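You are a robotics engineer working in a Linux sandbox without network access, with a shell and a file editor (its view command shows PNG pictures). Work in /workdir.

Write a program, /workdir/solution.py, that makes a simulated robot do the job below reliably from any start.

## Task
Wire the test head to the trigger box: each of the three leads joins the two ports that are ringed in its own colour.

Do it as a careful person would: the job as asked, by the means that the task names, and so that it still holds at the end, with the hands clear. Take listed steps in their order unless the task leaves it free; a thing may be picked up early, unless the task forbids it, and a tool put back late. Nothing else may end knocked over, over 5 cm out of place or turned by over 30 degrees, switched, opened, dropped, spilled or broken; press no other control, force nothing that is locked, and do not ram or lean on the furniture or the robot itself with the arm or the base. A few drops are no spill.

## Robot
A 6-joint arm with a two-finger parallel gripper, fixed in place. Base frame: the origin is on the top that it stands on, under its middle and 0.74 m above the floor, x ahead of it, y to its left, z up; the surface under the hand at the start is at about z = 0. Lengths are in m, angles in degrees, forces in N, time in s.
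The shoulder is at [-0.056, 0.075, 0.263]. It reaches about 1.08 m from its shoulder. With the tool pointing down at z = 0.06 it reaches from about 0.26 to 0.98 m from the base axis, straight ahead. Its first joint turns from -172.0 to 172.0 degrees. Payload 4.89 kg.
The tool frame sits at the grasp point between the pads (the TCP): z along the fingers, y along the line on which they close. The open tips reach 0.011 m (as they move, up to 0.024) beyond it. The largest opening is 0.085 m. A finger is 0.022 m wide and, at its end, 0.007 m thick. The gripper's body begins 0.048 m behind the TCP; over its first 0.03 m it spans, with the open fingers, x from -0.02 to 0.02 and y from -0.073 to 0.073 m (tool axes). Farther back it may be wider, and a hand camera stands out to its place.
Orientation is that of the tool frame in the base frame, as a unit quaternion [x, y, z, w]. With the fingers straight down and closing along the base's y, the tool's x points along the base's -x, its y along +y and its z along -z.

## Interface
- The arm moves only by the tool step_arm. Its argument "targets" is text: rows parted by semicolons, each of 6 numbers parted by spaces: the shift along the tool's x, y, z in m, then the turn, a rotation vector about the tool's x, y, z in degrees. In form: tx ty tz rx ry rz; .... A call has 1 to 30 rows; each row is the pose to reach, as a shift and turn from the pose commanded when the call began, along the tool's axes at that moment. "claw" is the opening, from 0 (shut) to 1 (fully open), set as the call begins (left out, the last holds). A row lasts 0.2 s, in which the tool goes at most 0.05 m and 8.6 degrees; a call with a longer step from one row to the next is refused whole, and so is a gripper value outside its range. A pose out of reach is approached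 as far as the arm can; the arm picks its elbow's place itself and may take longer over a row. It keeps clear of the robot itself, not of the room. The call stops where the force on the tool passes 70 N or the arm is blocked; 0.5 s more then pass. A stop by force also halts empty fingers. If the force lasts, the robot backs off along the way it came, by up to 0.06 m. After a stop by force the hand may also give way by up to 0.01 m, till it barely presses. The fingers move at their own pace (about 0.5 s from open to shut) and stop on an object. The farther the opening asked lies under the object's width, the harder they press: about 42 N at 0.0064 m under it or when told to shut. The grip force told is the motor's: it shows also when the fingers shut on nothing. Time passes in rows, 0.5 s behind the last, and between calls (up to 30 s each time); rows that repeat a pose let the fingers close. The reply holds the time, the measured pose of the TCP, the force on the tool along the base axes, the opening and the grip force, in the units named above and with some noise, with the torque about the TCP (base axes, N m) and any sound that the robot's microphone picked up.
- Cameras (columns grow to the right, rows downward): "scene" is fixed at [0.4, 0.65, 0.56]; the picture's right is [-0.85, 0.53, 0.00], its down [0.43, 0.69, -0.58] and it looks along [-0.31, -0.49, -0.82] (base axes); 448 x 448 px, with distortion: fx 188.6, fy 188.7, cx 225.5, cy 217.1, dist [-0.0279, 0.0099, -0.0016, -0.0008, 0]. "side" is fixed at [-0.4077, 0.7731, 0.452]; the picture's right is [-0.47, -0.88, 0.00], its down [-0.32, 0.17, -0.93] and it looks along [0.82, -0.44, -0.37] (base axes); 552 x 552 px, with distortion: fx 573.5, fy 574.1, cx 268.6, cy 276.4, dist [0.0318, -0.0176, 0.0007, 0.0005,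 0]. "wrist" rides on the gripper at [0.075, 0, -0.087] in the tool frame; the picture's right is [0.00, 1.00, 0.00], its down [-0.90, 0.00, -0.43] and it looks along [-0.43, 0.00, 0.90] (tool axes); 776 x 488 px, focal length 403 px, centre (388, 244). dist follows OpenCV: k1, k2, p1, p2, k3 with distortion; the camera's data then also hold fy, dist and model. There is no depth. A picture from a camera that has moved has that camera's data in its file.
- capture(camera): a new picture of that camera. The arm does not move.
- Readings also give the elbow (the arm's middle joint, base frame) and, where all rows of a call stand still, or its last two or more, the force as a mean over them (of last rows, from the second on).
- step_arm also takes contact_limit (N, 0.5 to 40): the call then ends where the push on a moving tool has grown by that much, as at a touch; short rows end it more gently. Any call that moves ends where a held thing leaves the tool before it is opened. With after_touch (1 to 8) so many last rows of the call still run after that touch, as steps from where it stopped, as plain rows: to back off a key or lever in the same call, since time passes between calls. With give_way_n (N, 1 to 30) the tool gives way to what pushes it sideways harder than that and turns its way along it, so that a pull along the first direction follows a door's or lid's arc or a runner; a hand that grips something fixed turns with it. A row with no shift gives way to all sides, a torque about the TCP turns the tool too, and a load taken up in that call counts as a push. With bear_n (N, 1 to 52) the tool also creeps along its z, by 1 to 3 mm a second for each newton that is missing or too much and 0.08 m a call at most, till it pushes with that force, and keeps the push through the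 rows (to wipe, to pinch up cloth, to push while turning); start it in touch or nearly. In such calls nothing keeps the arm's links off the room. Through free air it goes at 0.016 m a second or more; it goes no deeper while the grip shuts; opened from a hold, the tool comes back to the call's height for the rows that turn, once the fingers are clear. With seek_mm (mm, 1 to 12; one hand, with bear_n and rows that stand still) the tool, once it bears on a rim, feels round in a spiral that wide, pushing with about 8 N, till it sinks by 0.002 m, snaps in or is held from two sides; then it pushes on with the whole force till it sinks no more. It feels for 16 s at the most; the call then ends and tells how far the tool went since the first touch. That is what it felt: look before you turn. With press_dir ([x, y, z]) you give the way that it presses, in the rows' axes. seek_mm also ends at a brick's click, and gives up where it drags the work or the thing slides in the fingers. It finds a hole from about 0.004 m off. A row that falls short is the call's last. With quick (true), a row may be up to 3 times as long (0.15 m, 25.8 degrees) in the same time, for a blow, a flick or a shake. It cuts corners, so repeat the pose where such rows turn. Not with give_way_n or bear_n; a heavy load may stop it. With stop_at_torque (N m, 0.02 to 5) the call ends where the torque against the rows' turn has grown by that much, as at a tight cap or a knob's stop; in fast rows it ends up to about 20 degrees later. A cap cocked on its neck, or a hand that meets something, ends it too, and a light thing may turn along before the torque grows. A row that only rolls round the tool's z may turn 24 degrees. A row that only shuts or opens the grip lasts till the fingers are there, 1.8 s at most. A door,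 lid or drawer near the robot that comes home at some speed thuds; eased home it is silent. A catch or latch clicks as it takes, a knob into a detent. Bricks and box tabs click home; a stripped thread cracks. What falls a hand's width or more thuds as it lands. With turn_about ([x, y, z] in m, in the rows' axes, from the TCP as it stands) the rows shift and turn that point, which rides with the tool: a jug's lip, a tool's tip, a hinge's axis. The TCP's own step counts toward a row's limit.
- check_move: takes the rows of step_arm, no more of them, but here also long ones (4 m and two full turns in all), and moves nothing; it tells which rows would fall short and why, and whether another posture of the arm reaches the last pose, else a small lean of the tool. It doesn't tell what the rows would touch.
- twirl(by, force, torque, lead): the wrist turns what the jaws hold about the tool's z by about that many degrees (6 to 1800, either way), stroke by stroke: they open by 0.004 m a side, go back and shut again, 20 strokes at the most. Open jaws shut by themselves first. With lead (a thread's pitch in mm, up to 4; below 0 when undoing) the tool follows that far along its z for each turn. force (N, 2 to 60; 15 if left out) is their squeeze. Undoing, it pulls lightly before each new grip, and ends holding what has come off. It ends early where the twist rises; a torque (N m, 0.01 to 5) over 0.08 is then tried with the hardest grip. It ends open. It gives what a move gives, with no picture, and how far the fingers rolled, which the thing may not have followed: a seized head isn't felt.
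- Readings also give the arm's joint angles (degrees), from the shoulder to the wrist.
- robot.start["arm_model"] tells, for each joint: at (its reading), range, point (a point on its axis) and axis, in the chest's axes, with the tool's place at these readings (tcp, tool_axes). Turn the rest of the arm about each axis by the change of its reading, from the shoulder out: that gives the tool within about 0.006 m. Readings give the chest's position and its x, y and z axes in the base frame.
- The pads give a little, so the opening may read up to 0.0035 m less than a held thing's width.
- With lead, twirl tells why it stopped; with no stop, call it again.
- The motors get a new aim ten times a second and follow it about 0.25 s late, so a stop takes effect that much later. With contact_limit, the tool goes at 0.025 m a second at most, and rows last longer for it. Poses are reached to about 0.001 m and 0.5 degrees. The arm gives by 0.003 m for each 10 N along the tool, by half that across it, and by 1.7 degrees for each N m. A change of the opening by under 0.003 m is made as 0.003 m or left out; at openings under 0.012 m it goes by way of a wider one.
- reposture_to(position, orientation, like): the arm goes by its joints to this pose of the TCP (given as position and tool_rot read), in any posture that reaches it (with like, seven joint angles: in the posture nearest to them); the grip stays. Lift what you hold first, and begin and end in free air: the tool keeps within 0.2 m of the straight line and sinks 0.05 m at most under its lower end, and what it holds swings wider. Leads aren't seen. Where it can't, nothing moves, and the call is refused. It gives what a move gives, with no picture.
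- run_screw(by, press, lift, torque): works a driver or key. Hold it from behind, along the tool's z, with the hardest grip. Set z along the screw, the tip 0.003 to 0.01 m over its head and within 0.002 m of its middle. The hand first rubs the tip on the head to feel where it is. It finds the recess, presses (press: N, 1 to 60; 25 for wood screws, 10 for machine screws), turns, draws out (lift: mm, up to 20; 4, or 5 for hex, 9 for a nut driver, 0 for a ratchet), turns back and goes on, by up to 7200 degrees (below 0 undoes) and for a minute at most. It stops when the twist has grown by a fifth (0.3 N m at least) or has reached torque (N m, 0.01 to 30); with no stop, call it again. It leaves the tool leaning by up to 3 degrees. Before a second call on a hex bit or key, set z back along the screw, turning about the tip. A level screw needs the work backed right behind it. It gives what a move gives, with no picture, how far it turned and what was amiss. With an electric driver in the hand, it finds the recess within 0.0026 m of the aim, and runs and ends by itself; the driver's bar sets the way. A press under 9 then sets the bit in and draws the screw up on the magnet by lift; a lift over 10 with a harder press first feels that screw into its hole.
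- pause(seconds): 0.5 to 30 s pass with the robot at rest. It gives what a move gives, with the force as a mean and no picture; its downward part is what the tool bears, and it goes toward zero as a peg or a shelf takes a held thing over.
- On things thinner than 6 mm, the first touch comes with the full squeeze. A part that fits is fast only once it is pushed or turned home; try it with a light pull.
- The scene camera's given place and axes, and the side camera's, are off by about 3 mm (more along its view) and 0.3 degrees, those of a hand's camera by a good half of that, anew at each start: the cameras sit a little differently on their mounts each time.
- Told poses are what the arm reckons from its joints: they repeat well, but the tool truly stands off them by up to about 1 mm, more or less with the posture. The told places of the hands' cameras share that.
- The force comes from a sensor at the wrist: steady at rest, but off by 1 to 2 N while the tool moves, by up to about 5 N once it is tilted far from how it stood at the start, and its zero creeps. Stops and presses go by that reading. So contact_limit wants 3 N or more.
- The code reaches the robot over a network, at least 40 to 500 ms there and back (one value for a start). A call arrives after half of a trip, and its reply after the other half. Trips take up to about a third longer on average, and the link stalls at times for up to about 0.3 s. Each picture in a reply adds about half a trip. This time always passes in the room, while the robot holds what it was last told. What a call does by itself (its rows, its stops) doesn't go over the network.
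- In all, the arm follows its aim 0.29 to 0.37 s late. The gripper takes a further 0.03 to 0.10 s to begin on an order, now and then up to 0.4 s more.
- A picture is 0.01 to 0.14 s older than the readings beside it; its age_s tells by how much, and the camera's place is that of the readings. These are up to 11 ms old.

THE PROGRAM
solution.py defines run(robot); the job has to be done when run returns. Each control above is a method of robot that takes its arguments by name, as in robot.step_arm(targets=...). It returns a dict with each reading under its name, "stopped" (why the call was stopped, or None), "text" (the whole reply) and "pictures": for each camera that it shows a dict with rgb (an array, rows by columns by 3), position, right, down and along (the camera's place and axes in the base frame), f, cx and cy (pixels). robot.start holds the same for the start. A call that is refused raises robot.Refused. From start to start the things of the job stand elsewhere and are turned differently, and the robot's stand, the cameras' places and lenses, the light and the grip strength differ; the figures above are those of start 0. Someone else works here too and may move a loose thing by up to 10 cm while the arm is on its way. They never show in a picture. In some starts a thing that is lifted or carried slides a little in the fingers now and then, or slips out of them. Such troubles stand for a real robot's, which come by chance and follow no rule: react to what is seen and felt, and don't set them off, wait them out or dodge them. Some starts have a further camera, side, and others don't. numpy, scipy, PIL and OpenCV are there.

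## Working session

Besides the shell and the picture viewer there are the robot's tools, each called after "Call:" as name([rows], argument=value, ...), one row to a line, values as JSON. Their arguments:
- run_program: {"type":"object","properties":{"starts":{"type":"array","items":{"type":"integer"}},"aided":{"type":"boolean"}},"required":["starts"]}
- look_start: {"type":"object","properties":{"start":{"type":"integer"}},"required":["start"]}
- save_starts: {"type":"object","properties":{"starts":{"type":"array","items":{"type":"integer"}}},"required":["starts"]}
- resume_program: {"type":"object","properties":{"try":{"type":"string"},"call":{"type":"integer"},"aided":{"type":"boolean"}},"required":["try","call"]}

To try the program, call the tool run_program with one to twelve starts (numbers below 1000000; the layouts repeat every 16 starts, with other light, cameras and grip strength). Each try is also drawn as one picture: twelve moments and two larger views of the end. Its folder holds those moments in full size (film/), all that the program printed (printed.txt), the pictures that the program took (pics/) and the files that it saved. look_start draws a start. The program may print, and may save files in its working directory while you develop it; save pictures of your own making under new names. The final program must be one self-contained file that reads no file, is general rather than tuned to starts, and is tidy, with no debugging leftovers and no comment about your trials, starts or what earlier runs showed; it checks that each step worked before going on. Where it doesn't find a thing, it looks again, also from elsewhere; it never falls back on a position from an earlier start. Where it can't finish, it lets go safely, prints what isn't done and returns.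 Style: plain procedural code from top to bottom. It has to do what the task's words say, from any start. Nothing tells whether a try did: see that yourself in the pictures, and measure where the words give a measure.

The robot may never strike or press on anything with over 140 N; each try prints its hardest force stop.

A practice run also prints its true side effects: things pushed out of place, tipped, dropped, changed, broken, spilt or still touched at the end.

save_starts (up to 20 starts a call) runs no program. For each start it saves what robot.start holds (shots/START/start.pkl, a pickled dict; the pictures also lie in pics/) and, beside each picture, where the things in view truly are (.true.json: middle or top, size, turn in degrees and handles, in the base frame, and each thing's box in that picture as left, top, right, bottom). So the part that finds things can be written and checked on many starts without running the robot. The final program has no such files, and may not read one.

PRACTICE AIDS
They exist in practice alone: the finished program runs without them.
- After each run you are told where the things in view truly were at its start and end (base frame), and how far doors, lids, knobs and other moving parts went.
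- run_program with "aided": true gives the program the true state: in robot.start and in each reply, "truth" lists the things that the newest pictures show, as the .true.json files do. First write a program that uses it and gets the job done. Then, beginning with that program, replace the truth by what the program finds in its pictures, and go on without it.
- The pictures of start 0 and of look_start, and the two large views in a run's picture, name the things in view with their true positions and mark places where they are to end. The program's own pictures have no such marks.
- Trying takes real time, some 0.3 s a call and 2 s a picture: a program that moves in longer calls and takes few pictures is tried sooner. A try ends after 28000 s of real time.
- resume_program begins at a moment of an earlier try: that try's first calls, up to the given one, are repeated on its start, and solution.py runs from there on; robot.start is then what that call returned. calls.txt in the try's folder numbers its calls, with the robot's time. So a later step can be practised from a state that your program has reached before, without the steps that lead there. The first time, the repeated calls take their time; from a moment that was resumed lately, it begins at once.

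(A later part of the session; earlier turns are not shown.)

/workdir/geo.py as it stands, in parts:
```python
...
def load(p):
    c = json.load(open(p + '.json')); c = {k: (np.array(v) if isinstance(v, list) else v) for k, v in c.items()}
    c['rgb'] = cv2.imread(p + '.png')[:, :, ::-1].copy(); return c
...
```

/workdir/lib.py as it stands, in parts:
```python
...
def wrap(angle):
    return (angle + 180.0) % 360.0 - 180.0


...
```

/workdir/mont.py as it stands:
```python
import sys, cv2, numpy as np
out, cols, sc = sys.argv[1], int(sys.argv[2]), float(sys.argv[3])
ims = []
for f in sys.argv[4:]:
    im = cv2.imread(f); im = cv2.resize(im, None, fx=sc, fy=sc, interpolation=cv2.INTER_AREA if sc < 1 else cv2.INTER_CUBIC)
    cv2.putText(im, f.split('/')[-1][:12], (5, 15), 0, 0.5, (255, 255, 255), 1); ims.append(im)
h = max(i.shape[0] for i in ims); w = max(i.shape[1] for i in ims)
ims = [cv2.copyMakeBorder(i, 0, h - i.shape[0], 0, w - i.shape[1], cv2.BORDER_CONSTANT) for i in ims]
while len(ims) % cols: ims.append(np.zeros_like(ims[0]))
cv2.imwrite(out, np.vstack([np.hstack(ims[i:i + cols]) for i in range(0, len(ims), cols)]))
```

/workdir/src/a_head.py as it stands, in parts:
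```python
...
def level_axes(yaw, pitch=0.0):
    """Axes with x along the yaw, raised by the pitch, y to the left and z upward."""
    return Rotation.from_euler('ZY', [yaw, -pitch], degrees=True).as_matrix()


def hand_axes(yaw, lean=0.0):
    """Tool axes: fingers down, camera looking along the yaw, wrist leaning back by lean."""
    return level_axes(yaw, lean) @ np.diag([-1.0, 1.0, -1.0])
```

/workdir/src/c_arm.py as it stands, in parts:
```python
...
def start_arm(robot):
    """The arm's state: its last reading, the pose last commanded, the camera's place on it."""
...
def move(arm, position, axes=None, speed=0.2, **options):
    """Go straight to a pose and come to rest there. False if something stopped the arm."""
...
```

```bash
cd /workdir && cut -c1-700 runs/008_start4/printed.txt | head -60
```

```text
t: 0.0
position: [0.5817, 0.1653, 0.3328]
tool_rot: [0.0, 1.0, 0.0, -0.001]
wrist_force: [0.0, 0.0, 0.0]
moment: [0.0, 0.0, 0.0]
opening: 0.0853
finger_force: 0.0
joint angles: [3.4, 7.4, 0.0, 98.9, 106.2, 90.0, 3.4]
elbow: [0.1141, 0.0099, 0.6849]
chest position: [-0.0001, 0.0, 0.263]
chest axes: [[1.0, 0.0, 0.0], [0.0, 1.0, 0.0], [0.0, 0.0, 1.0]]
{'at': [3.42, 7.38, 0.0, 98.87, 106.19, 90.02, 3.39], 'range': [[-170.0, 170.0], [-95.0, 112.0], [0.0, 0.0], [2.0, 164.0], [-66.0, 273.0], [-170.0, 170.0], [-175.0, 175.0]], 'point': [[0.06, 0.0, 0.0], [0.0518, 0.1378, 0.0], [0.0518, 0.1378, 0.0], [0.114, 0.0102, 0.4215], [0.4897, 0.0327, 0.3118], [0.4821, 0.1595, 0.3118], [0.5818, 0.1654, 0.2117]], 'axis': [[0.0, 0.0, 1.0], [-0.0597, 0.9982, 0.0], [0.0, 0.0, 0.0], [-0.0597, 0.9982, 0.0], [0.0597, -0.9982, 0.0], [-0.9982, -0.0597, 0.0011], [-0.0011, -0.0004, -1.0]], 'slides': [False, False, False, False, False, False, False], 'tcp': [0.5817, 0.1654, 0.0697], 'tool_axes':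 [[-1.0, -0.0006, 0.0011], [-0.0006, 1.0, -0.0004], [-0.0011, -0.0004, -
t: 2.6 | position: [0.5818, 0.1655, 0.3602] | tool_rot: [0.0, 1.0, 0.0, 0.0] | wrist_force: [0.2, 0.0, -0.5] | moment: [0.02, 0.02, 0.01] | opening: 0.0853 | finger_force: 0.1 | joint angles: [3.4, 6.5, 0.0, 95.8, 102.2, 90.0, 3.4] | elbow: [0.107, 0.01, 0.6849] | joints allow a turn about the tool's z of: [170.0, -170.0] | chest position: [-0.0001, 0.0, 0.263] | chest axes: [[1.0, 0.0, 0.0], [0.0, 1.0, 0.0], [0.0, 0.0, 1.0]]
t: 4.5 | position: [0.4232, 0.1202, 0.3965] | tool_rot: [-0.139, 0.986, 0.012, 0.089] | wrist_force: [0.8, 0.7, 0.2] | moment: [-0.09, 0.11, 0.0] | opening: 0.0853 | finger_force: 0.0 | joint angles: [-4.5, -24.6, 0.0, 119.2, 104.2, 86.5, -20.3] | elbow: [-0.116, 0.0211, 0.6491] | joints allow a turn about the tool's z of: [190.0, -150.0] | chest position: [-0.0002, 0.0, 0.263] | chest axes: [[1.0, 0.0, 0.0], [0.0, 1.0, 0.0], [0.0, 0.0, 1.0]]
t: 9.5 | position: [0.4163, -0.1451, 0.3966] | tool_rot: [0.164, 0.983, -0.013, 0.085] | wrist_force: [-0.5, 0.6, 0.4] | moment: [-0.08, -0.07, 0.03] | opening: 0.0853 | finger_force: 0.1 | joint angles: [-45.6, -24.1, 0.0, 118.7, 103.4, 85.4, -26.3] | elbow: [-0.0571, 0.1289, 0.6511] | joints allow a turn about the tool's z of: [200.0, -140.0] | chest position: [-0.0001, 0.0, 0.263] | chest axes: [[1.0, -0.0001, 0.0], [0.0001, 1.0, 0.0], [0.0, 0.0, 1.0]]
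t: 16.1 | position: [0.284, 0.319, 0.3963] | tool_rot: [-0.403, 0.911, 0.033, 0.081] | wrist_force: [0.5, -0.1, 0.1] | moment: [0.0, 0.07, 0.02] | opening: 0.0853 | finger_force: 0.0 | joint angles: [33.4, -23.2, 0.0, 118.5, 105.1, 87.9, -14.2] | elbow: [-0.0841, -0.0859, 0.6541] | out of reach, approached as far as the arm can: row 13 (row 13: the arm would meet the robot's body; short by 0.023 m and 3.0 degrees) | joints allow a turn about the tool's z of: [190.0, -160.0] | chest position: [-0.0001, 0.0, 0.263] | chest axes: [[1.0, 0.0001, 0.0], [-0.0001, 1.0, 0.0], [0.0, 0.0, 1.0]]
t: 19.8 | position: [0.2842, 0.3188, 0.3964] | tool_rot: [-0.403, 0.911, 0.033, 0.082] | wrist_force: [0.6, 0.5, 0.0] | moment: [-0.08, 0.08, 0.01] | opening: 0.0853 | finger_force: 0.2 | joint angles: [33.3, -23.3, 0.0, 118.5, 105.1, 87.8, -14.2] | elbow: [-0.0842, -0.0859, 0.6531] | out of reach, approached as far as the arm can: row 1 (row 1: the arm would meet the robot's body; short by 0.028 m and 7.0 degrees) | joints allow a turn about the tool's z of: [190.0, -160.0] | chest position: [-0.0001, 0.0, 0.263] | chest axes: [[1.0, 0.0, 0.0], [0.0, 1.0, 0.0], [0.0, 0.0, 1.0]]
t: 23.9 | position: [0.2842, 0.3188, 0.3964] | tool_rot: [-0.403, 0.911, 0.033, 0.082] | wrist_force: [0.8, 0.4, 0.2] | moment: [-0.07, 0.11, 0.02] | opening: 0.0853 | finger_force: 0.0 | joint angles: [33.3, -23.3, 0.0, 118.5, 105.1, 87.8, -14.2] | elbow: [-0.0842, -0.0859, 0.6531] | out of reach, approached as far as the arm can: row 1 (row 1: the arm would meet the robot's body; short by 0.024 m and 6.0 degrees) | joints allow a turn about the tool's z of: [190.0, -160.0] | chest position: [-0.0001, 0.0, 0.263] | chest axes: [[1.0, 0.0, 0.0], [0.0, 1.0, 0.0], [0.0, 0.0, 1.0]]
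t: 28.4 | position: [0.2842, 0.3188, 0.3964] | tool_rot: [-0.403, 0.911, 0.033, 0.082] | wrist_force: [0.5, 0.3, 0.2] | moment: [-0.06, 0.06, 0.02] | opening: 0.0853 | finger_force: 0.0 | joint angles: [33.3, -23.3, 0.0, 118.5, 105.1, 87.8, -14.3] | elbow: [-0.0842, -0.0859, 0.6531] | out of reach, approached as far as the arm can: row 1 (row 1: the arm would meet the robot's body; short by 0.038 m and 7.0 degrees) | joints allow a turn about the tool's z of: [190.0, -160.0] | chest position: [-0.0001, 0.0, 0.263] | chest axes: [[1.0, 0.0, 0.0], [0.0, 1.0, 0.0], [0.0, 0.0, 1.0]]
t: 32.4 | position: [0.2842, 0.3188, 0.3964] | tool_rot: [-0.403, 0.911, 0.033, 0.082] | wrist_force: [0.8, 0.1, 0.1] | moment: [-0.02, 0.11, 0.02] | opening: 0.0853 | finger_force: 0.0 | joint angles: [33.3, -23.3, 0.0, 118.5, 105.1, 87.8, -14.2] | elbow: [-0.0842, -0.0859, 0.6531] | out of reach, approached as far as the arm can: row 1 (row 1: the arm would meet the robot's body; short by 0.013 m and 6.0 degrees) | joints allow a turn about the tool's z of: [190.0, -160.0] | chest position: [-0.0001, 0.0, 0.263] | chest axes: [[1.0, 0.0, 0.0], [0.0, 1.0, 0.0], [0.0, 0.0, 1.0]]
t: 36.6 | position: [0.2841, 0.3198, 0.3953] | tool_rot: [-0.403, 0.911, 0.033, 0.082] | wrist_force: [1.0, 0.3, 0.1] | moment: [-0.06, 0.14, 0.03] | opening: 0.0853 | finger_force: 0.0 | joint angles: [33.4, -23.1, 0.0, 118.6, 105.3, 87.8, -14.1] | elbow: [-0.0831, -0.0859, 0.654] | out of reach, approached as far as the arm can: row 1 (row 1: the arm would meet the robot's body; short by 0.029 m and 5.0 degrees) | joints allow a turn about the tool's z of: [190.0, -160.0] | chest position: [-0.0001, 0.0, 0.263] | chest axes: [[1.0, 0.0, 0.0], [0.0, 1.0, 0.0], [0.0, 0.0, 1.0]]
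{'stopped': None, 'text': 'every row is in reach', 'every row is in reach': '', 'pictures': {}}
```

```bash
cd /workdir && python -c "
import pickle,numpy as np
np.set_printoptions(precision=3,suppress=True)
for s in range(32):
    d=pickle.load(open(f'shots/{s}/start.pkl','rb'))
    print(s,np.array(d['position']),np.array(d['pictures']['scene']['position']),np.array(d['pictures']['scene']['along']), np.array(d['pictures']['side']['position']) if 'side' in d['pictures'] else None)
"; python mont.py v/a.png 2 1.4 runs/008_start4/pics/000_side.png runs/008_start4/pics/000_scene.png; ls runs/008_start4/film
```

```text
0 [0.201 0.463 0.33 ] [0.4  0.65 0.56] [-0.307 -0.489 -0.816] [-0.408  0.773  0.452]
1 [ 0.408 -0.375  0.372] [ 0.05 -0.5   0.56] [ 0.705  0.437 -0.559] [0.852 0.426 0.388]
2 [-0.045  0.579  0.371] [0.4  0.5  0.72] [-0.477 -0.115 -0.872] [-0.545  0.62   0.486]
3 [-0.052  0.47   0.379] [0.22 0.5  0.72] [-0.177 -0.171 -0.969] [-0.56   0.318  0.42 ]
4 [0.582 0.165 0.333] [0.4  0.65 0.72] [ 0.012 -0.436 -0.9  ] [-0.756  0.371  0.665]
5 [0.454 0.378 0.275] [0.22 0.5  0.56] [ 0.391  0.087 -0.916] [-0.877  0.437  0.392]
6 [ 0.468 -0.208  0.336] [ 0.05 -0.5   0.72] [ 0.727  0.277 -0.628] [0.624 0.464 0.421]
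7 [0.265 0.404 0.331] [0.05 0.65 0.56] [ 0.445 -0.447 -0.776] [-0.464  0.465  0.421]
8 [ 0.439 -0.461  0.352] [0.4  0.65 0.56] [-0.156 -0.985 -0.079] [0.386 0.478 0.402]
9 [0.283 0.5   0.317] [0.05 0.65 0.56] [ 0.421 -0.347 -0.838] [-0.553  0.369  0.4  ]
10 [0.245 0.585 0.379] [ 0.22 -0.65  0.72] [ 0.287  0.816 -0.502] [-0.413  0.778  0.392]
11 [0.151 0.448 0.312] [0.4  0.65 0.72] [-0.042 -0.164 -0.986] [-0.493  0.713  0.388]
12 [ 0.35  -0.46   0.347] [ 0.05 -0.5   0.56] [ 0.749  0.477 -0.461] [0.718 0.474 0.332]
13 [0.391 0.197 0.371] [0.05 0.65 0.56] [ 0.585 -0.33  -0.741] [-0.468  0.447  0.434]
14 [0.42  0.119 0.377] [0.22 0.65 0.56] [ 0.167 -0.94  -0.297] [0.655 0.643 0.343]
15 [0.346 0.371 0.337] [ 0.22 -0.65  0.56] [-0.165  0.907 -0.387] [-0.434  0.601  0.454]
16 [0.139 0.515 0.312] [ 0.4  -0.5   0.72] [ 0.276  0.907 -0.318] [-0.505  0.401  0.454]
17 [ 0.458 -0.384  0.343] [0.22 0.5  0.56] [ 0.659 -0.715 -0.233] [0.582 0.799 0.511]
18 [-0.07   0.478  0.37 ] [ 0.22 -0.5   0.56] [ 0.224  0.947 -0.23 ] [-0.903  0.448  0.645]
19 [0.167 0.571 0.287] [0.4  0.65 0.72] [-0.129 -0.116 -0.985] [-0.525  0.547  0.354]
20 [0.468 0.07  0.334] [0.22 0.5  0.72] [ 0.054 -0.361 -0.931] [-0.809  0.755  0.4  ]
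21 [0.431 0.197 0.277] [ 0.22 -0.5   0.56] [ 0.311  0.729 -0.61 ] [-0.482  0.576  0.481]
22 [ 0.467 -0.112  0.337] [0.4  0.65 0.56] [ 0.307 -0.773 -0.554] [0.805 0.394 0.525]
23 [0.492 0.269 0.291] [0.22 0.65 0.72] [ 0.388 -0.211 -0.897] [-1.201  0.435  0.586]
24 [ 0.209 -0.44   0.338] [0.4  0.65 0.72] [ 0.063 -0.858 -0.509] [0.395 0.47  0.432]
25 [0.468 0.423 0.321] [0.05 0.5  0.72] [ 0.472 -0.139 -0.87 ] [-0.516  0.238  0.489]
26 [0.226 0.452 0.361] [0.05 0.65 0.72] [ 0.338 -0.231 -0.913] [-0.812  0.313  0.431]
27 [0.225 0.564 0.353] [0.4  0.65 0.56] [-0.533 -0.189 -0.825] [-0.507  0.39   0.397]
28 [ 0.483 -0.344  0.326] [0.4  0.5  0.56] [ 0.479 -0.85  -0.22 ] [0.618 0.441 0.485]
29 [0.028 0.595 0.315] [ 0.4  -0.5   0.72] [-0.38   0.86  -0.342] [-0.812  0.666  0.519]
30 [ 0.392 -0.383  0.306] [0.22 0.5  0.56] [ 0.594 -0.745 -0.303] [0.428 0.725 0.666]
31 [0.371 0.351 0.325] [ 0.22 -0.5   0.72] [ 0.283  0.82  -0.497] [-0.444  0.679  0.327]
00_0s.png
01_0s.png
02_9s.png
03_9s.png
04_16s.png
05_16s.png
06_24s.png
07_24s.png
08_32s.png
09_32s.png
10_37s.png
11_37s.png
```

View /workdir/runs/008_start4/film.png

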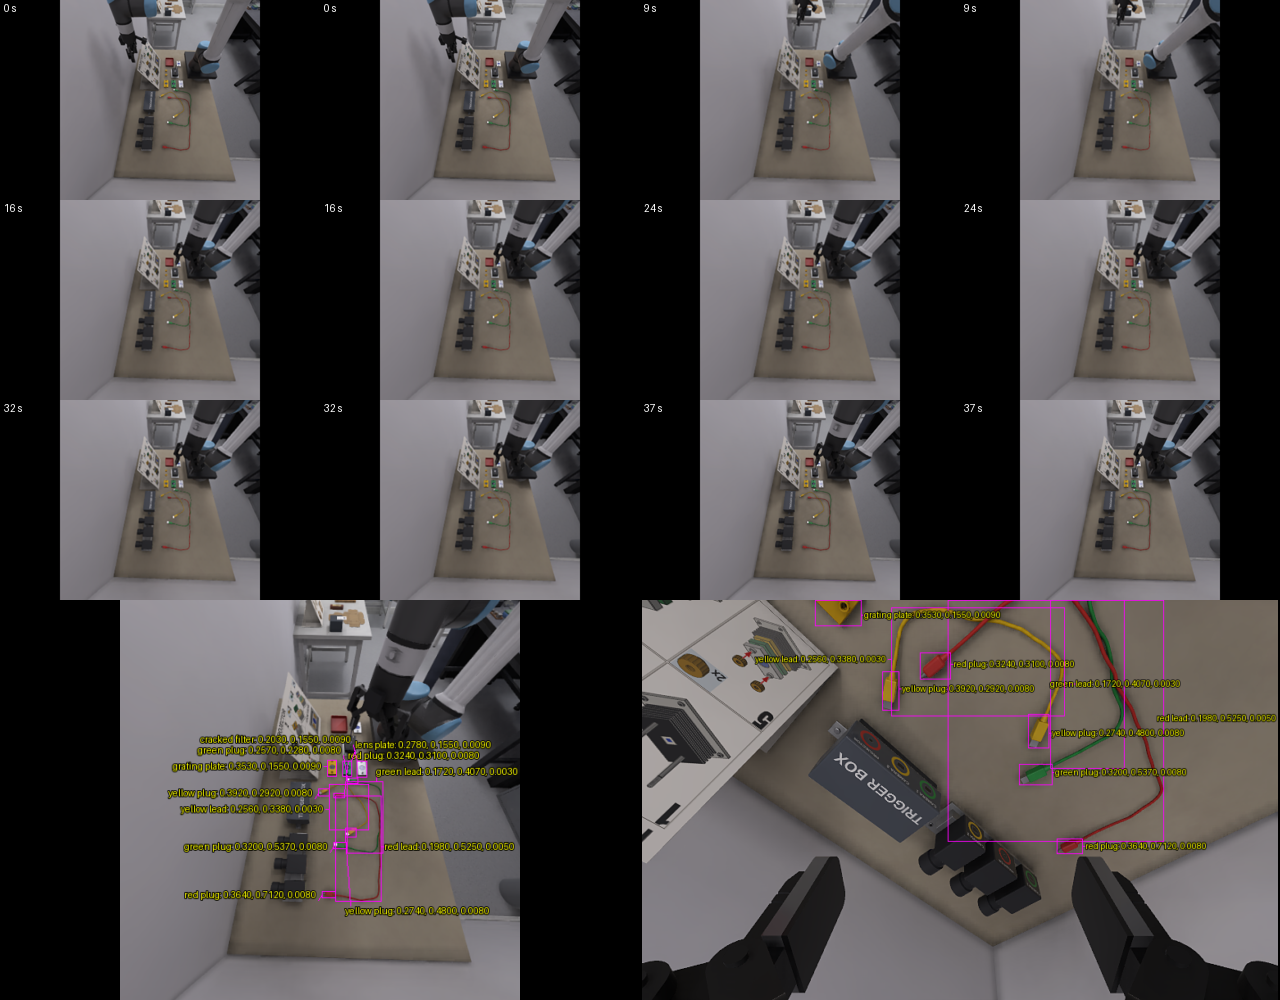

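```bash
cd /workdir && cat > src/dev_reach.py <<'EOF'
def run(robot):
    np.set_printoptions(precision=3, suppress=True)
    arm = start_arm(robot)
    print(robot.start['pictures']['scene']['position'])
    facing = 0 if arm.position[1] > 0.13 else -90
    L = level_axes(facing)
    move(arm, L @ [0.35, 0.4, 0.13], hand_axes(facing))
    print(arm.reply['text'])
    def chk(p, ax):
        shift = (np.array(p) - arm.aim) @ arm.aim_axes
        turn = Rotation.from_matrix(arm.aim_axes.T @ ax).as_rotvec(degrees=True)
        r = robot.check_move(targets=' '.join(f'{v:.4f}' for v in np.r_[shift, turn]))
        t = r['text']
        return '.' if 'every row is in reach' in t else 'B' if 'body' in t else 'x', t
    seen=set()
    for lean, z in ((0,0.03),(0, 0.2), (0,0.3), (0, 0.4), (25, 0.3)):
        print('lean', lean, 'z', z)
        for x in (0.1, 0.2, 0.3, 0.4):
            s = ''
            for y in (0.0, 0.1, 0.2, 0.3, 0.4, 0.5, 0.6, 0.7, 0.8):
                c, t = chk(L @ [x, y, z], hand_axes(facing, lean)); s += c
                if c not in seen: seen.add(c); print(t)
            print('  ', x, s)
EOF
cat src/a_head.py src/b_see.py src/c_arm.py src/d_ports.py src/dev_reach.py > solution.py
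```

```text
(no output)
```

Call:
run_program(starts=[4,5,1], aided=true)

```text
start 4: the program ran to its end; ended at 12 s after 181 calls; force stops 0; side effects: none; picture: runs/009_start4/film.png
truly, at the start (base frame, m): red lead middle [0.198, 0.525, 0.005]; red plug middle [0.364, 0.712, 0.008], turned -96.0 degrees; red plug middle [0.324, 0.31, 0.008], turned -94.0 degrees; green lead middle [0.172, 0.407, 0.003]; green plug middle [0.32, 0.537, 0.008], turned -102.0 degrees; green plug middle [0.257, 0.228, 0.008], turned -101.0 degrees; yellow lead middle [0.256, 0.338, 0.003]; yellow plug middle [0.274, 0.48, 0.008], turned -58.0 degrees; yellow plug middle [0.392, 0.292, 0.008], turned -58.0 degrees; projector leaflet middle [0.517, 0.015, 0.133], turned -90.0 degrees; grating plate middle [0.353, 0.155, 0.009], turned -90.0 degrees; rod thumb nut middle [0.353, 0.045, 0.008], turned 90.0 degrees; rod thumb nut middle [0.353, -0.015, 0.008], turned 90.0 degrees; lens plate middle [0.278, 0.155, 0.009], turned -90.0 degrees
truly, at the end (base frame, m): red lead middle [0.198, 0.525, 0.005]; red plug middle [0.364, 0.712, 0.008], turned -96.0 degrees; red plug middle [0.324, 0.31, 0.008], turned -94.0 degrees; green lead middle [0.172, 0.407, 0.003]; green plug middle [0.32, 0.537, 0.008], turned -102.0 degrees; green plug middle [0.257, 0.228, 0.008], turned -101.0 degrees; yellow lead middle [0.256, 0.338, 0.003]; yellow plug middle [0.274, 0.48, 0.008], turned -58.0 degrees; yellow plug middle [0.392, 0.292, 0.008], turned -58.0 degrees; grating plate middle [0.353, 0.155, 0.009], turned -90.0 degrees; lens plate middle [0.278, 0.155, 0.009], turned -90.0 degrees; cracked filter middle [0.203, 0.155, 0.009], turned -90.0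 degrees; rod thumb nut middle [0.353, 0.045, 0.008], turned 90.0 degrees; projector leaflet middle [0.517, 0.015, 0.133], turned -90.0 degrees; rod thumb nut middle [0.353, -0.015, 0.008], turned 90.0 degrees
[0.4  0.65 0.72]
t: 2.9
position: [0.3495, 0.3998, 0.1294]
tool_rot: [0.0, 1.0, -0.001, 0.0]
wrist_force: [0.3, 0.5, 0.3]
moment: [-0.05, 0.05, 0.02]
opening: 0.0853
finger_force: 0.1
joint angles: [38.4, 16.6, 0.0, 123.0, 139.6, 90.1, 38.3]
elbow: [0.151, 0.081, 0.6699]
joints allow a turn about the tool's z of: [130.0, -210.0]
chest position: [-0.0001, 0.0, 0.263]
chest axes: [[1.0, 0.0001, 0.0], [-0.0001, 1.0, 0.0], [0.0, 0.0, 1.0]]
lean 0 z 0.03
would fall short: row 1 (row 1: the arm would meet the robot's body; short by 0.253 m and 0.0 degrees; no clear posture reaches the last pose from here)
every row is in reach
   0.1 BBB......
   0.2 BBB......
   0.3 BB.......
   0.4 .........
lean 0 z 0.2
   0.1 BBBB.....
   0.2 BB.......
   0.3 .........
   0.4 .........
lean 0 z 0.3
   0.1 BBBB.....
   0.2 B..B.....
   0.3 .........
   0.4 .........
lean 0 z 0.4
would fall short: row 1 (row 1: the arm can't take that pose from this posture; short by 0.033 m and 0.0 degrees; no clear posture reaches the last pose from here; it does with the tool turned by [-15.0, 0.0, 0.0] degrees about the base axes)
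   0.1 BxBB.....
   0.2 ...B.....
   0.3 .........
   0.4 ........x
lean 25 z 0.3
   0.1 BBBB.....
   0.2 BBBB.....
   0.3 B..B.....
   0.4 .........

start 5: the program ran to its end; ended at 23 s after 181 calls; force stops 0; side effects: none; picture: runs/009_start5/film.png
truly, at the start (base frame, m): red lead middle [0.167, 0.555, 0.004]; red plug middle [0.287, 0.751, 0.008], turned -93.0 degrees; red plug middle [0.333, 0.345, 0.008], turned -92.0 degrees; green lead middle [0.143, 0.479, 0.004]; green plug middle [0.301, 0.598, 0.008], turned -106.0 degrees; green plug middle [0.214, 0.294, 0.008], turned -106.0 degrees; yellow lead middle [0.221, 0.598, 0.003]; yellow plug middle [0.348, 0.668, 0.008], turned -111.0 degrees; yellow plug middle [0.265, 0.462, 0.008], turned -112.0 degrees; grating plate middle [0.303, 0.205, 0.009], turned -90.0 degrees; projector leaflet middle [0.467, 0.065, 0.133], turned -90.0 degrees; lens plate middle [0.228, 0.205, 0.009], turned -90.0 degrees; rod thumb nut middle [0.303, 0.095, 0.008], turned 90.0 degrees; cracked filter middle [0.153, 0.205, 0.009], turned -90.0 degrees
truly, at the end (base frame, m): red lead middle [0.167, 0.555, 0.004]; red plug middle [0.287, 0.751, 0.008], turned -93.0 degrees; red plug middle [0.333, 0.345, 0.008], turned -92.0 degrees; green lead middle [0.143, 0.479, 0.004]; green plug middle [0.301, 0.598, 0.008], turned -106.0 degrees; green plug middle [0.214, 0.294, 0.008], turned -106.0 degrees; yellow lead middle [0.221, 0.598, 0.003]; yellow plug middle [0.348, 0.668, 0.008], turned -111.0 degrees; yellow plug middle [0.265, 0.462, 0.008], turned -112.0 degrees; grating plate middle [0.303, 0.205, 0.009], turned -90.0 degrees; lens plate middle [0.228, 0.205, 0.009],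 turned -90.0 degrees; cracked filter middle [0.153, 0.205, 0.009], turned -90.0 degrees; rod thumb nut middle [0.303, 0.095, 0.008], turned 90.0 degrees; projector leaflet middle [0.467, 0.065, 0.133], turned -90.0 degrees
[0.22 0.5  0.56]
t: 2.0
position: [0.3498, 0.3999, 0.1301]
tool_rot: [0.0, 1.0, 0.001, 0.001]
wrist_force: [0.5, -0.1, 0.6]
moment: [0.02, 0.07, 0.02]
opening: 0.0853
finger_force: 0.1
joint angles: [38.3, 16.5, 0.0, 123.1, 139.7, 90.0, 38.2]
elbow: [0.1499, 0.0799, 0.671]
joints allow a turn about the tool's z of: [130.0, -210.0]
chest position: [0.0, -0.0001, 0.2631]
chest axes: [[1.0, 0.0, 0.0], [0.0, 1.0, 0.0], [0.0, 0.0, 1.0]]
lean 0 z 0.03
would fall short: row 1 (row 1: the arm would meet the robot's body; short by 0.253 m and 0.0 degrees; no clear posture reaches the last pose from here)
every row is in reach
   0.1 BBB......
   0.2 BBB......
   0.3 BB.......
   0.4 .........
lean 0 z 0.2
   0.1 BBBB.....
   0.2 BB.......
   0.3 .........
   0.4 .........
lean 0 z 0.3
   0.1 BBBB.....
   0.2 B..B.....
   0.3 .........
   0.4 .........
lean 0 z 0.4
would fall short: row 1 (row 1: the arm can't take that pose from this posture; short by 0.033 m and 0.0 degrees; no clear posture reaches the last pose from here; it does with the tool turned by [-15.0, 0.0, 0.0] degrees about the base axes)
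   0.1 BxBB.....
   0.2 ...B.....
   0.3 .........
   0.4 ........x
lean 25 z 0.3
   0.1 BBBB.....
   0.2 BBBB.....
   0.3 B..B.....
   0.4 .........

start 1: the program ran to its end; ended at 18 s after 181 calls; force stops 0; side effects: none; picture: runs/009_start1/film.png
truly, at the start (base frame, m): red lead middle [0.698, -0.194, 0.004]; red plug middle [0.903, -0.335, 0.008], turned -180.0 degrees; red plug middle [0.5, -0.344, 0.008], turned -177.0 degrees; green lead middle [0.573, -0.197, 0.004]; green plug middle [0.738, -0.305, 0.008], turned -176.0 degrees; green plug middle [0.425, -0.326, 0.008], turned -177.0 degrees; yellow lead middle [0.713, -0.257, 0.003]; yellow plug middle [0.818, -0.354, 0.008], turned 176.0 degrees; yellow plug middle [0.597, -0.341, 0.008], turned 176.0 degrees; grating plate middle [0.355, -0.353, 0.009], turned 180.0 degrees; projector leaflet middle [0.215, -0.517, 0.133], turned 180.0 degrees; lens plate middle [0.355, -0.278, 0.009], turned 180.0 degrees; rod thumb nut middle [0.245, -0.353, 0.008], turned 0.0 degrees; cracked filter middle [0.355, -0.203, 0.009], turned 180.0 degrees; rod thumb nut middle [0.185, -0.353, 0.008], turned 0.0 degrees
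truly, at the end (base frame, m): red lead middle [0.698, -0.194, 0.004]; red plug middle [0.903, -0.335, 0.008], turned -180.0 degrees; red plug middle [0.5, -0.344, 0.008], turned -177.0 degrees; green lead middle [0.573, -0.197, 0.004]; green plug middle [0.738, -0.305, 0.008], turned -176.0 degrees; green plug middle [0.425, -0.326, 0.008], turned -177.0 degrees; yellow lead middle [0.713, -0.257, 0.003]; yellow plug middle [0.818, -0.354, 0.008], turned 176.0 degrees; yellow plug middle [0.597, -0.341, 0.008], turned 176.0 degrees; grating plate middle [0.355, -0.353, 0.009], turned 180.0 degrees; lens plate middle [0.355, -0.278, 0.009], turned 180.0 degrees; rod thumb nut middle [0.245, -0.353, 0.008], turned 0.0 degrees; cracked filter middle [0.355, -0.203, 0.009], turned 180.0 degrees; rod thumb nut middle [0.185, -0.353, 0.008], turned 0.0 degrees; projector leaflet middle [0.215, -0.517, 0.133], turned 180.0 degrees; scrap tray middle [0.055, -0.313, 0.011], turned 180.0 degrees
[ 0.05 -0.5   0.56]
t: 3.5
position: [0.3993, -0.3497, 0.1301]
tool_rot: [0.706, 0.708, 0.0, 0.0]
wrist_force: [-0.1, -0.1, -0.2]
moment: [0.02, -0.02, 0.01]
opening: 0.0852
finger_force: 0.1
joint angles: [-61.8, 15.8, 0.0, 124.0, 139.9, 90.0, 28.1]
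elbow: [0.1211, -0.0991, 0.672]
joints allow a turn about the tool's z of: [140.0, -200.0]
chest position: [-0.0001, -0.0001, 0.2629]
chest axes: [[1.0, 0.0, 0.0], [0.0, 1.0, 0.0], [0.0, 0.0, 1.0]]
lean 0 z 0.03
would fall short: row 1 (row 1: the arm would meet the robot's body; short by 0.249 m and 0.0 degrees; no clear posture reaches the last pose from here)
every row is in reach
   0.1 BBBB.....
   0.2 BBB......
   0.3 B........
   0.4 B........
lean 0 z 0.2
   0.1 BBB......
   0.2 BB.......
   0.3 B........
   0.4 B........
lean 0 z 0.3
   0.1 BB.......
   0.2 B........
   0.3 B........
   0.4 B........
lean 0 z 0.4
would fall short: row 1 (row 1: the arm can't take that pose from this posture; short by 0.035 m and 0.0 degrees; no clear posture reaches the last pose from here; it does with the tool turned by [0.0, 15.0, 0.0] degrees about the base axes)
   0.1 Bx.......
   0.2 B........
   0.3 B........
   0.4 B.......x
lean 25 z 0.3
   0.1 BBB......
   0.2 BB.......
   0.3 .........
   0.4 B........
```

```bash
cd /workdir && for s in 4 5 1; do cat runs/009_start$s/printed.txt | cut -c1-400; done
```

```text
[0.4  0.65 0.72]
t: 2.9
position: [0.3495, 0.3998, 0.1294]
tool_rot: [0.0, 1.0, -0.001, 0.0]
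wrist_force: [0.3, 0.5, 0.3]
moment: [-0.05, 0.05, 0.02]
opening: 0.0853
finger_force: 0.1
joint angles: [38.4, 16.6, 0.0, 123.0, 139.6, 90.1, 38.3]
elbow: [0.151, 0.081, 0.6699]
joints allow a turn about the tool's z of: [130.0, -210.0]
chest position: [-0.0001, 0.0, 0.263]
chest axes: [[1.0, 0.0001, 0.0], [-0.0001, 1.0, 0.0], [0.0, 0.0, 1.0]]
lean 0 z 0.03
would fall short: row 1 (row 1: the arm would meet the robot's body; short by 0.253 m and 0.0 degrees; no clear posture reaches the last pose from here)
every row is in reach
   0.1 BBB......
   0.2 BBB......
   0.3 BB.......
   0.4 .........
lean 0 z 0.2
   0.1 BBBB.....
   0.2 BB.......
   0.3 .........
   0.4 .........
lean 0 z 0.3
   0.1 BBBB.....
   0.2 B..B.....
   0.3 .........
   0.4 .........
lean 0 z 0.4
would fall short: row 1 (row 1: the arm can't take that pose from this posture; short by 0.033 m and 0.0 degrees; no clear posture reaches the last pose from here; it does with the tool turned by [-15.0, 0.0, 0.0] degrees about the base axes)
   0.1 BxBB.....
   0.2 ...B.....
   0.3 .........
   0.4 ........x
lean 25 z 0.3
   0.1 BBBB.....
   0.2 BBBB.....
   0.3 B..B.....
   0.4 .........
[0.22 0.5  0.56]
t: 2.0
position: [0.3498, 0.3999, 0.1301]
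tool_rot: [0.0, 1.0, 0.001, 0.001]
wrist_force: [0.5, -0.1, 0.6]
moment: [0.02, 0.07, 0.02]
opening: 0.0853
finger_force: 0.1
joint angles: [38.3, 16.5, 0.0, 123.1, 139.7, 90.0, 38.2]
elbow: [0.1499, 0.0799, 0.671]
joints allow a turn about the tool's z of: [130.0, -210.0]
chest position: [0.0, -0.0001, 0.2631]
chest axes: [[1.0, 0.0, 0.0], [0.0, 1.0, 0.0], [0.0, 0.0, 1.0]]
lean 0 z 0.03
would fall short: row 1 (row 1: the arm would meet the robot's body; short by 0.253 m and 0.0 degrees; no clear posture reaches the last pose from here)
every row is in reach
   0.1 BBB......
   0.2 BBB......
   0.3 BB.......
   0.4 .........
lean 0 z 0.2
   0.1 BBBB.....
   0.2 BB.......
   0.3 .........
   0.4 .........
lean 0 z 0.3
   0.1 BBBB.....
   0.2 B..B.....
   0.3 .........
   0.4 .........
lean 0 z 0.4
would fall short: row 1 (row 1: the arm can't take that pose from this posture; short by 0.033 m and 0.0 degrees; no clear posture reaches the last pose from here; it does with the tool turned by [-15.0, 0.0, 0.0] degrees about the base axes)
   0.1 BxBB.....
   0.2 ...B.....
   0.3 .........
   0.4 ........x
lean 25 z 0.3
   0.1 BBBB.....
   0.2 BBBB.....
   0.3 B..B.....
   0.4 .........
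[ 0.05 -0.5   0.56]
t: 3.5
position: [0.3993, -0.3497, 0.1301]
tool_rot: [0.706, 0.708, 0.0, 0.0]
wrist_force: [-0.1, -0.1, -0.2]
moment: [0.02, -0.02, 0.01]
opening: 0.0852
finger_force: 0.1
joint angles: [-61.8, 15.8, 0.0, 124.0, 139.9, 90.0, 28.1]
elbow: [0.1211, -0.0991, 0.672]
joints allow a turn about the tool's z of: [140.0, -200.0]
chest position: [-0.0001, -0.0001, 0.2629]
chest axes: [[1.0, 0.0, 0.0], [0.0, 1.0, 0.0], [0.0, 0.0, 1.0]]
lean 0 z 0.03
would fall short: row 1 (row 1: the arm would meet the robot's body; short by 0.249 m and 0.0 degrees; no clear posture reaches the last pose from here)
every row is in reach
   0.1 BBBB.....
   0.2 BBB......
   0.3 B........
   0.4 B........
lean 0 z 0.2
   0.1 BBB......
   0.2 BB.......
   0.3 B........
   0.4 B........
lean 0 z 0.3
   0.1 BB.......
   0.2 B........
   0.3 B........
   0.4 B........
lean 0 z 0.4
would fall short: row 1 (row 1: the arm can't take that pose from this posture; short by 0.035 m and 0.0 degrees; no clear posture reaches the last pose from here; it does with the tool turned by [0.0, 15.0, 0.0] degrees about the base axes)
   0.1 Bx.......
   0.2 B........
   0.3 B........
   0.4 B.......x
lean 25 z 0.3
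   0.1 BBB......
   0.2 BB.......
   0.3 .........
   0.4 B........
```

```bash
cd /workdir && cat > t_lay.py <<'EOF'
import json, glob, numpy as np
from lib import *
np.set_printoptions(precision=3,suppress=True,linewidth=200)
def things(s):
    T=[]
    for f in glob.glob(f'shots/{s}/pics/*.true.json'):
        for t in json.load(open(f))['things']:
            if not any(u['name']==t['name'] and np.linalg.norm(np.subtract(u['centre'],t['centre']))<0.005 for u in T): T.append(t)
    return T
if __name__=='__main__':
  print(json.load(open('shots/0/pics/000_wrist.true.json'))['things'][0])
  for s in range(16):
    T=things(s); T+=[t for t in things(s+16) if not any(u['name']==t['name'] and np.linalg.norm(np.subtract(u['centre'],t['centre']))<0.02 for u in T)]
    g=[t for t in T if t['name']=='grating plate'][0]
    facing=wrap(g['yaw']+90); L=level_axes(facing)
    o=np.array(g['centre'])@L+[0.097,0.175,0]
    out=[]
    for t in sorted([t for t in T if 'plug' in t['name']],key=lambda t:-(np.array(t['centre'])@L)[1]):
        p=np.array(t['centre'])@L-o
        out.append(f"{t['name'][0]}({-p[0]*1000:.0f},{p[1]*1000:.0f},{wrap(t['yaw']+90-facing):.0f})")
    print(s,round(facing),o[:2],' '.join(out))
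  print('ports: g380 r300 y220 | g110 y55 r0')
EOF
python t_lay.py
```

```text
{'name': 'red lead', 'centre': [0.172, 0.489, 0.003], 'corners': [[0.128, 0.676, 0.003], [0.154, 0.3, 0.003], [0.305, 0.292, 0.008], [0.279, 0.7, 0.008]], 'top_z': 0.008, 'box': [206, 45, 630, 230]}Traceback (most recent call last):
  File "/workdir/t_lay.py", line 14, in <module>
    g=[t for t in T if t['name']=='grating plate'][0]
      ~~~~~~~~~~~~~~~~~~~~~~~~~~~~~~~~~~~~~~~~~~~~^^^
IndexError: list index out of range
```

```bash
cd /workdir && python - <<'EOF'
from t_lay import *
for s in (0,16,1,17):
    print(s,[ (t['name'],t['centre'],t.get('yaw')) for t in things(s)])
EOF
```

```text
0 [('red lead', [0.172, 0.489, 0.003], None), ('red plug', [0.302, 0.702, 0.008], -86.0), ('red plug', [0.328, 0.293, 0.008], -89.0), ('green lead', [0.168, 0.471, 0.006], None), ('green plug', [0.243, 0.656, 0.008], -74.0), ('green plug', [0.323, 0.35, 0.008], -75.0), ('yellow lead', [0.224, 0.544, 0.003], None), ('yellow plug', [0.338, 0.634, 0.008], -103.0), ('yellow plug', [0.288, 0.418, 0.008], -103.0), ('lens plate', [0.228, 0.155, 0.009], -90.0), ('cracked filter', [0.153, 0.155, 0.009], -90.0)]
16 [('red lead', [0.172, 0.489, 0.003], None), ('red plug', [0.302, 0.702, 0.008], -86.0), ('red plug', [0.328, 0.293, 0.008], -89.0), ('green lead', [0.168, 0.471, 0.006], None), ('green plug', [0.243, 0.656, 0.008], -74.0), ('green plug', [0.323, 0.35, 0.008], -75.0), ('yellow lead', [0.224, 0.544, 0.003], None), ('yellow plug', [0.338, 0.634, 0.008], -103.0), ('yellow plug', [0.288, 0.418, 0.008], -103.0)]
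1 [('red lead', [0.698, -0.194, 0.004], None), ('red plug', [0.903, -0.335, 0.008], -180.0), ('red plug', [0.5, -0.344, 0.008], -177.0), ('green lead', [0.573, -0.197, 0.004], None), ('green plug', [0.738, -0.305, 0.008], -176.0), ('green plug', [0.425, -0.326, 0.008], -177.0), ('yellow lead', [0.713, -0.257, 0.003], None), ('yellow plug', [0.818, -0.354, 0.008], 176.0), ('yellow plug', [0.597, -0.341, 0.008], 176.0), ('grating plate', [0.355, -0.353, 0.009], 180.0), ('projector leaflet', [0.215, -0.517, 0.133], 180.0), ('lens plate', [0.355, -0.278, 0.009], 180.0), ('rod thumb nut', [0.245, -0.353, 0.008], 0.0), ('cracked filter', [0.355, -0.203, 0.009], 180.0), ('rod thumb nut', [0.185, -0.353, 0.008], 0.0)]
17 [('red lead', [0.698, -0.194, 0.004], None), ('red plug', [0.903, -0.335, 0.008], -180.0), ('red plug', [0.5, -0.344, 0.008], -177.0), ('green lead', [0.573, -0.197, 0.004], None), ('green plug', [0.738, -0.305, 0.008], -176.0), ('green plug', [0.425, -0.326, 0.008], -177.0), ('yellow lead', [0.713, -0.257, 0.003], None), ('yellow plug', [0.818, -0.354, 0.008], 176.0), ('yellow plug', [0.597, -0.341, 0.008], 176.0), ('grating plate', [0.355, -0.353, 0.009], 180.0), ('lens plate', [0.355, -0.278, 0.009], 180.0), ('projector leaflet', [0.215, -0.517, 0.133], 180.0), ('cracked filter', [0.355, -0.203, 0.009], 180.0), ('rod thumb nut', [0.245, -0.353, 0.008], 0.0), ('rod thumb nut', [0.185, -0.353, 0.008], 0.0)]
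```

```bash
cd /workdir && python - <<'EOF'
import re
s=open('t_lay.py').read()
s=s.replace("""g=[t for t in T if t['name']=='grating plate'][0]""","""G=[t for t in T if t['name'] in ('grating plate','lens plate','cracked filter')]
    if not G: print(s,'no plate',[(t['name'],t['centre']) for t in T]); continue
    g=G[0]; d={'grating plate':0.097,'lens plate':0.172,'cracked filter':0.247}[g['name']]""").replace("[0.097,0.175,0]","[d,0.175,0]")
open('t_lay.py','w').write(s)
EOF
python t_lay.py | tail -n +2
```

```text
0 0 [0.4  0.33] r(98,372,4) g(157,326,16) y(62,304,-13) y(112,88,-13) g(77,20,15) r(72,-37,1)
1 -90 [0.45 0.53] r(115,373,0) y(96,288,-4) g(145,208,4) y(109,67,-4) r(106,-30,3) g(124,-105,3)
2 no plate [('red lead', [0.16, 0.481, 0.003]), ('red plug', [0.293, 0.693, 0.008]), ('red plug', [0.314, 0.284, 0.008]), ('green lead', [0.228, 0.475, 0.003]), ('green plug', [0.347, 0.633, 0.008]), ('green plug', [0.348, 0.317, 0.008]), ('yellow lead', [0.283, 0.588, 0.005]), ('yellow plug', [0.402, 0.672, 0.008]), ('yellow plug', [0.351, 0.456, 0.008])]
3 no plate [('red lead', [0.142, 0.585, 0.003]), ('red plug', [0.321, 0.76, 0.008]), ('red plug', [0.247, 0.357, 0.008]), ('green lead', [0.218, 0.532, 0.003]), ('green plug', [0.321, 0.701, 0.008]), ('green plug', [0.352, 0.387, 0.008]), ('yellow lead', [0.245, 0.462, 0.004]), ('yellow plug', [0.328, 0.555, 0.008]), ('yellow plug', [0.34, 0.334, 0.008])]
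4 0 [0.45 0.33] r(86,382,-6) g(130,207,-12) y(176,150,32) r(126,-20,-4) y(58,-38,32) g(193,-102,-11)
5 0 [0.4  0.38] r(113,371,-3) y(52,288,-21) g(99,218,-16) y(135,82,-22) r(67,-35,-2) g(186,-86,-16)
6 -90 [0.45 0.53] r(142,358,5) g(66,326,2) y(87,268,1) y(85,46,1) g(56,10,2) r(105,-50,5)
7 0 [0.45 0.28] r(81,378,-1) g(156,332,9) y(95,258,-21) y(175,50,-22) g(77,24,10) r(87,-32,-3)
8 -90 [0.45 0.33] r(143,361,13) g(44,329,-6) y(58,294,-1) y(61,72,-1) g(75,14,-6) r(48,-38,13)
9 0 [0.4  0.33] r(153,306,-2) y(59,296,2) g(101,240,3) y(50,74,2) g(91,-77,2) r(166,-104,-2)
10 0 [0.45 0.38] r(81,396,-9) g(77,333,2) y(111,283,-5) y(137,62,-5) g(56,18,3) r(142,-10,-9)
11 0 [0.4  0.43] r(107,394,-2) g(74,333,-11) y(64,291,-14) y(116,75,-14) g(133,22,-11) r(121,-16,-2)
12 -90 [0.45 0.53] r(134,377,5) g(96,240,-21) y(177,198,36) y(46,19,36) r(97,-31,5) g(205,-59,-20)
13 0 [0.45 0.33] r(45,380,-14) y(175,252,27) g(73,246,1) y(75,54,27) r(146,-17,-14) g(70,-70,1)
14 -90 [0.45 0.53] r(170,348,-10) y(121,295,0) g(149,239,-13) y(124,73,0) r(79,-32,7) g(178,-67,-9)
15 0 [0.45 0.33] r(132,380,8) g(54,325,-15) y(84,234,8) g(133,26,-10) y(55,14,8) r(74,-26,8)
ports: g380 r300 y220 | g110 y55 r0
```

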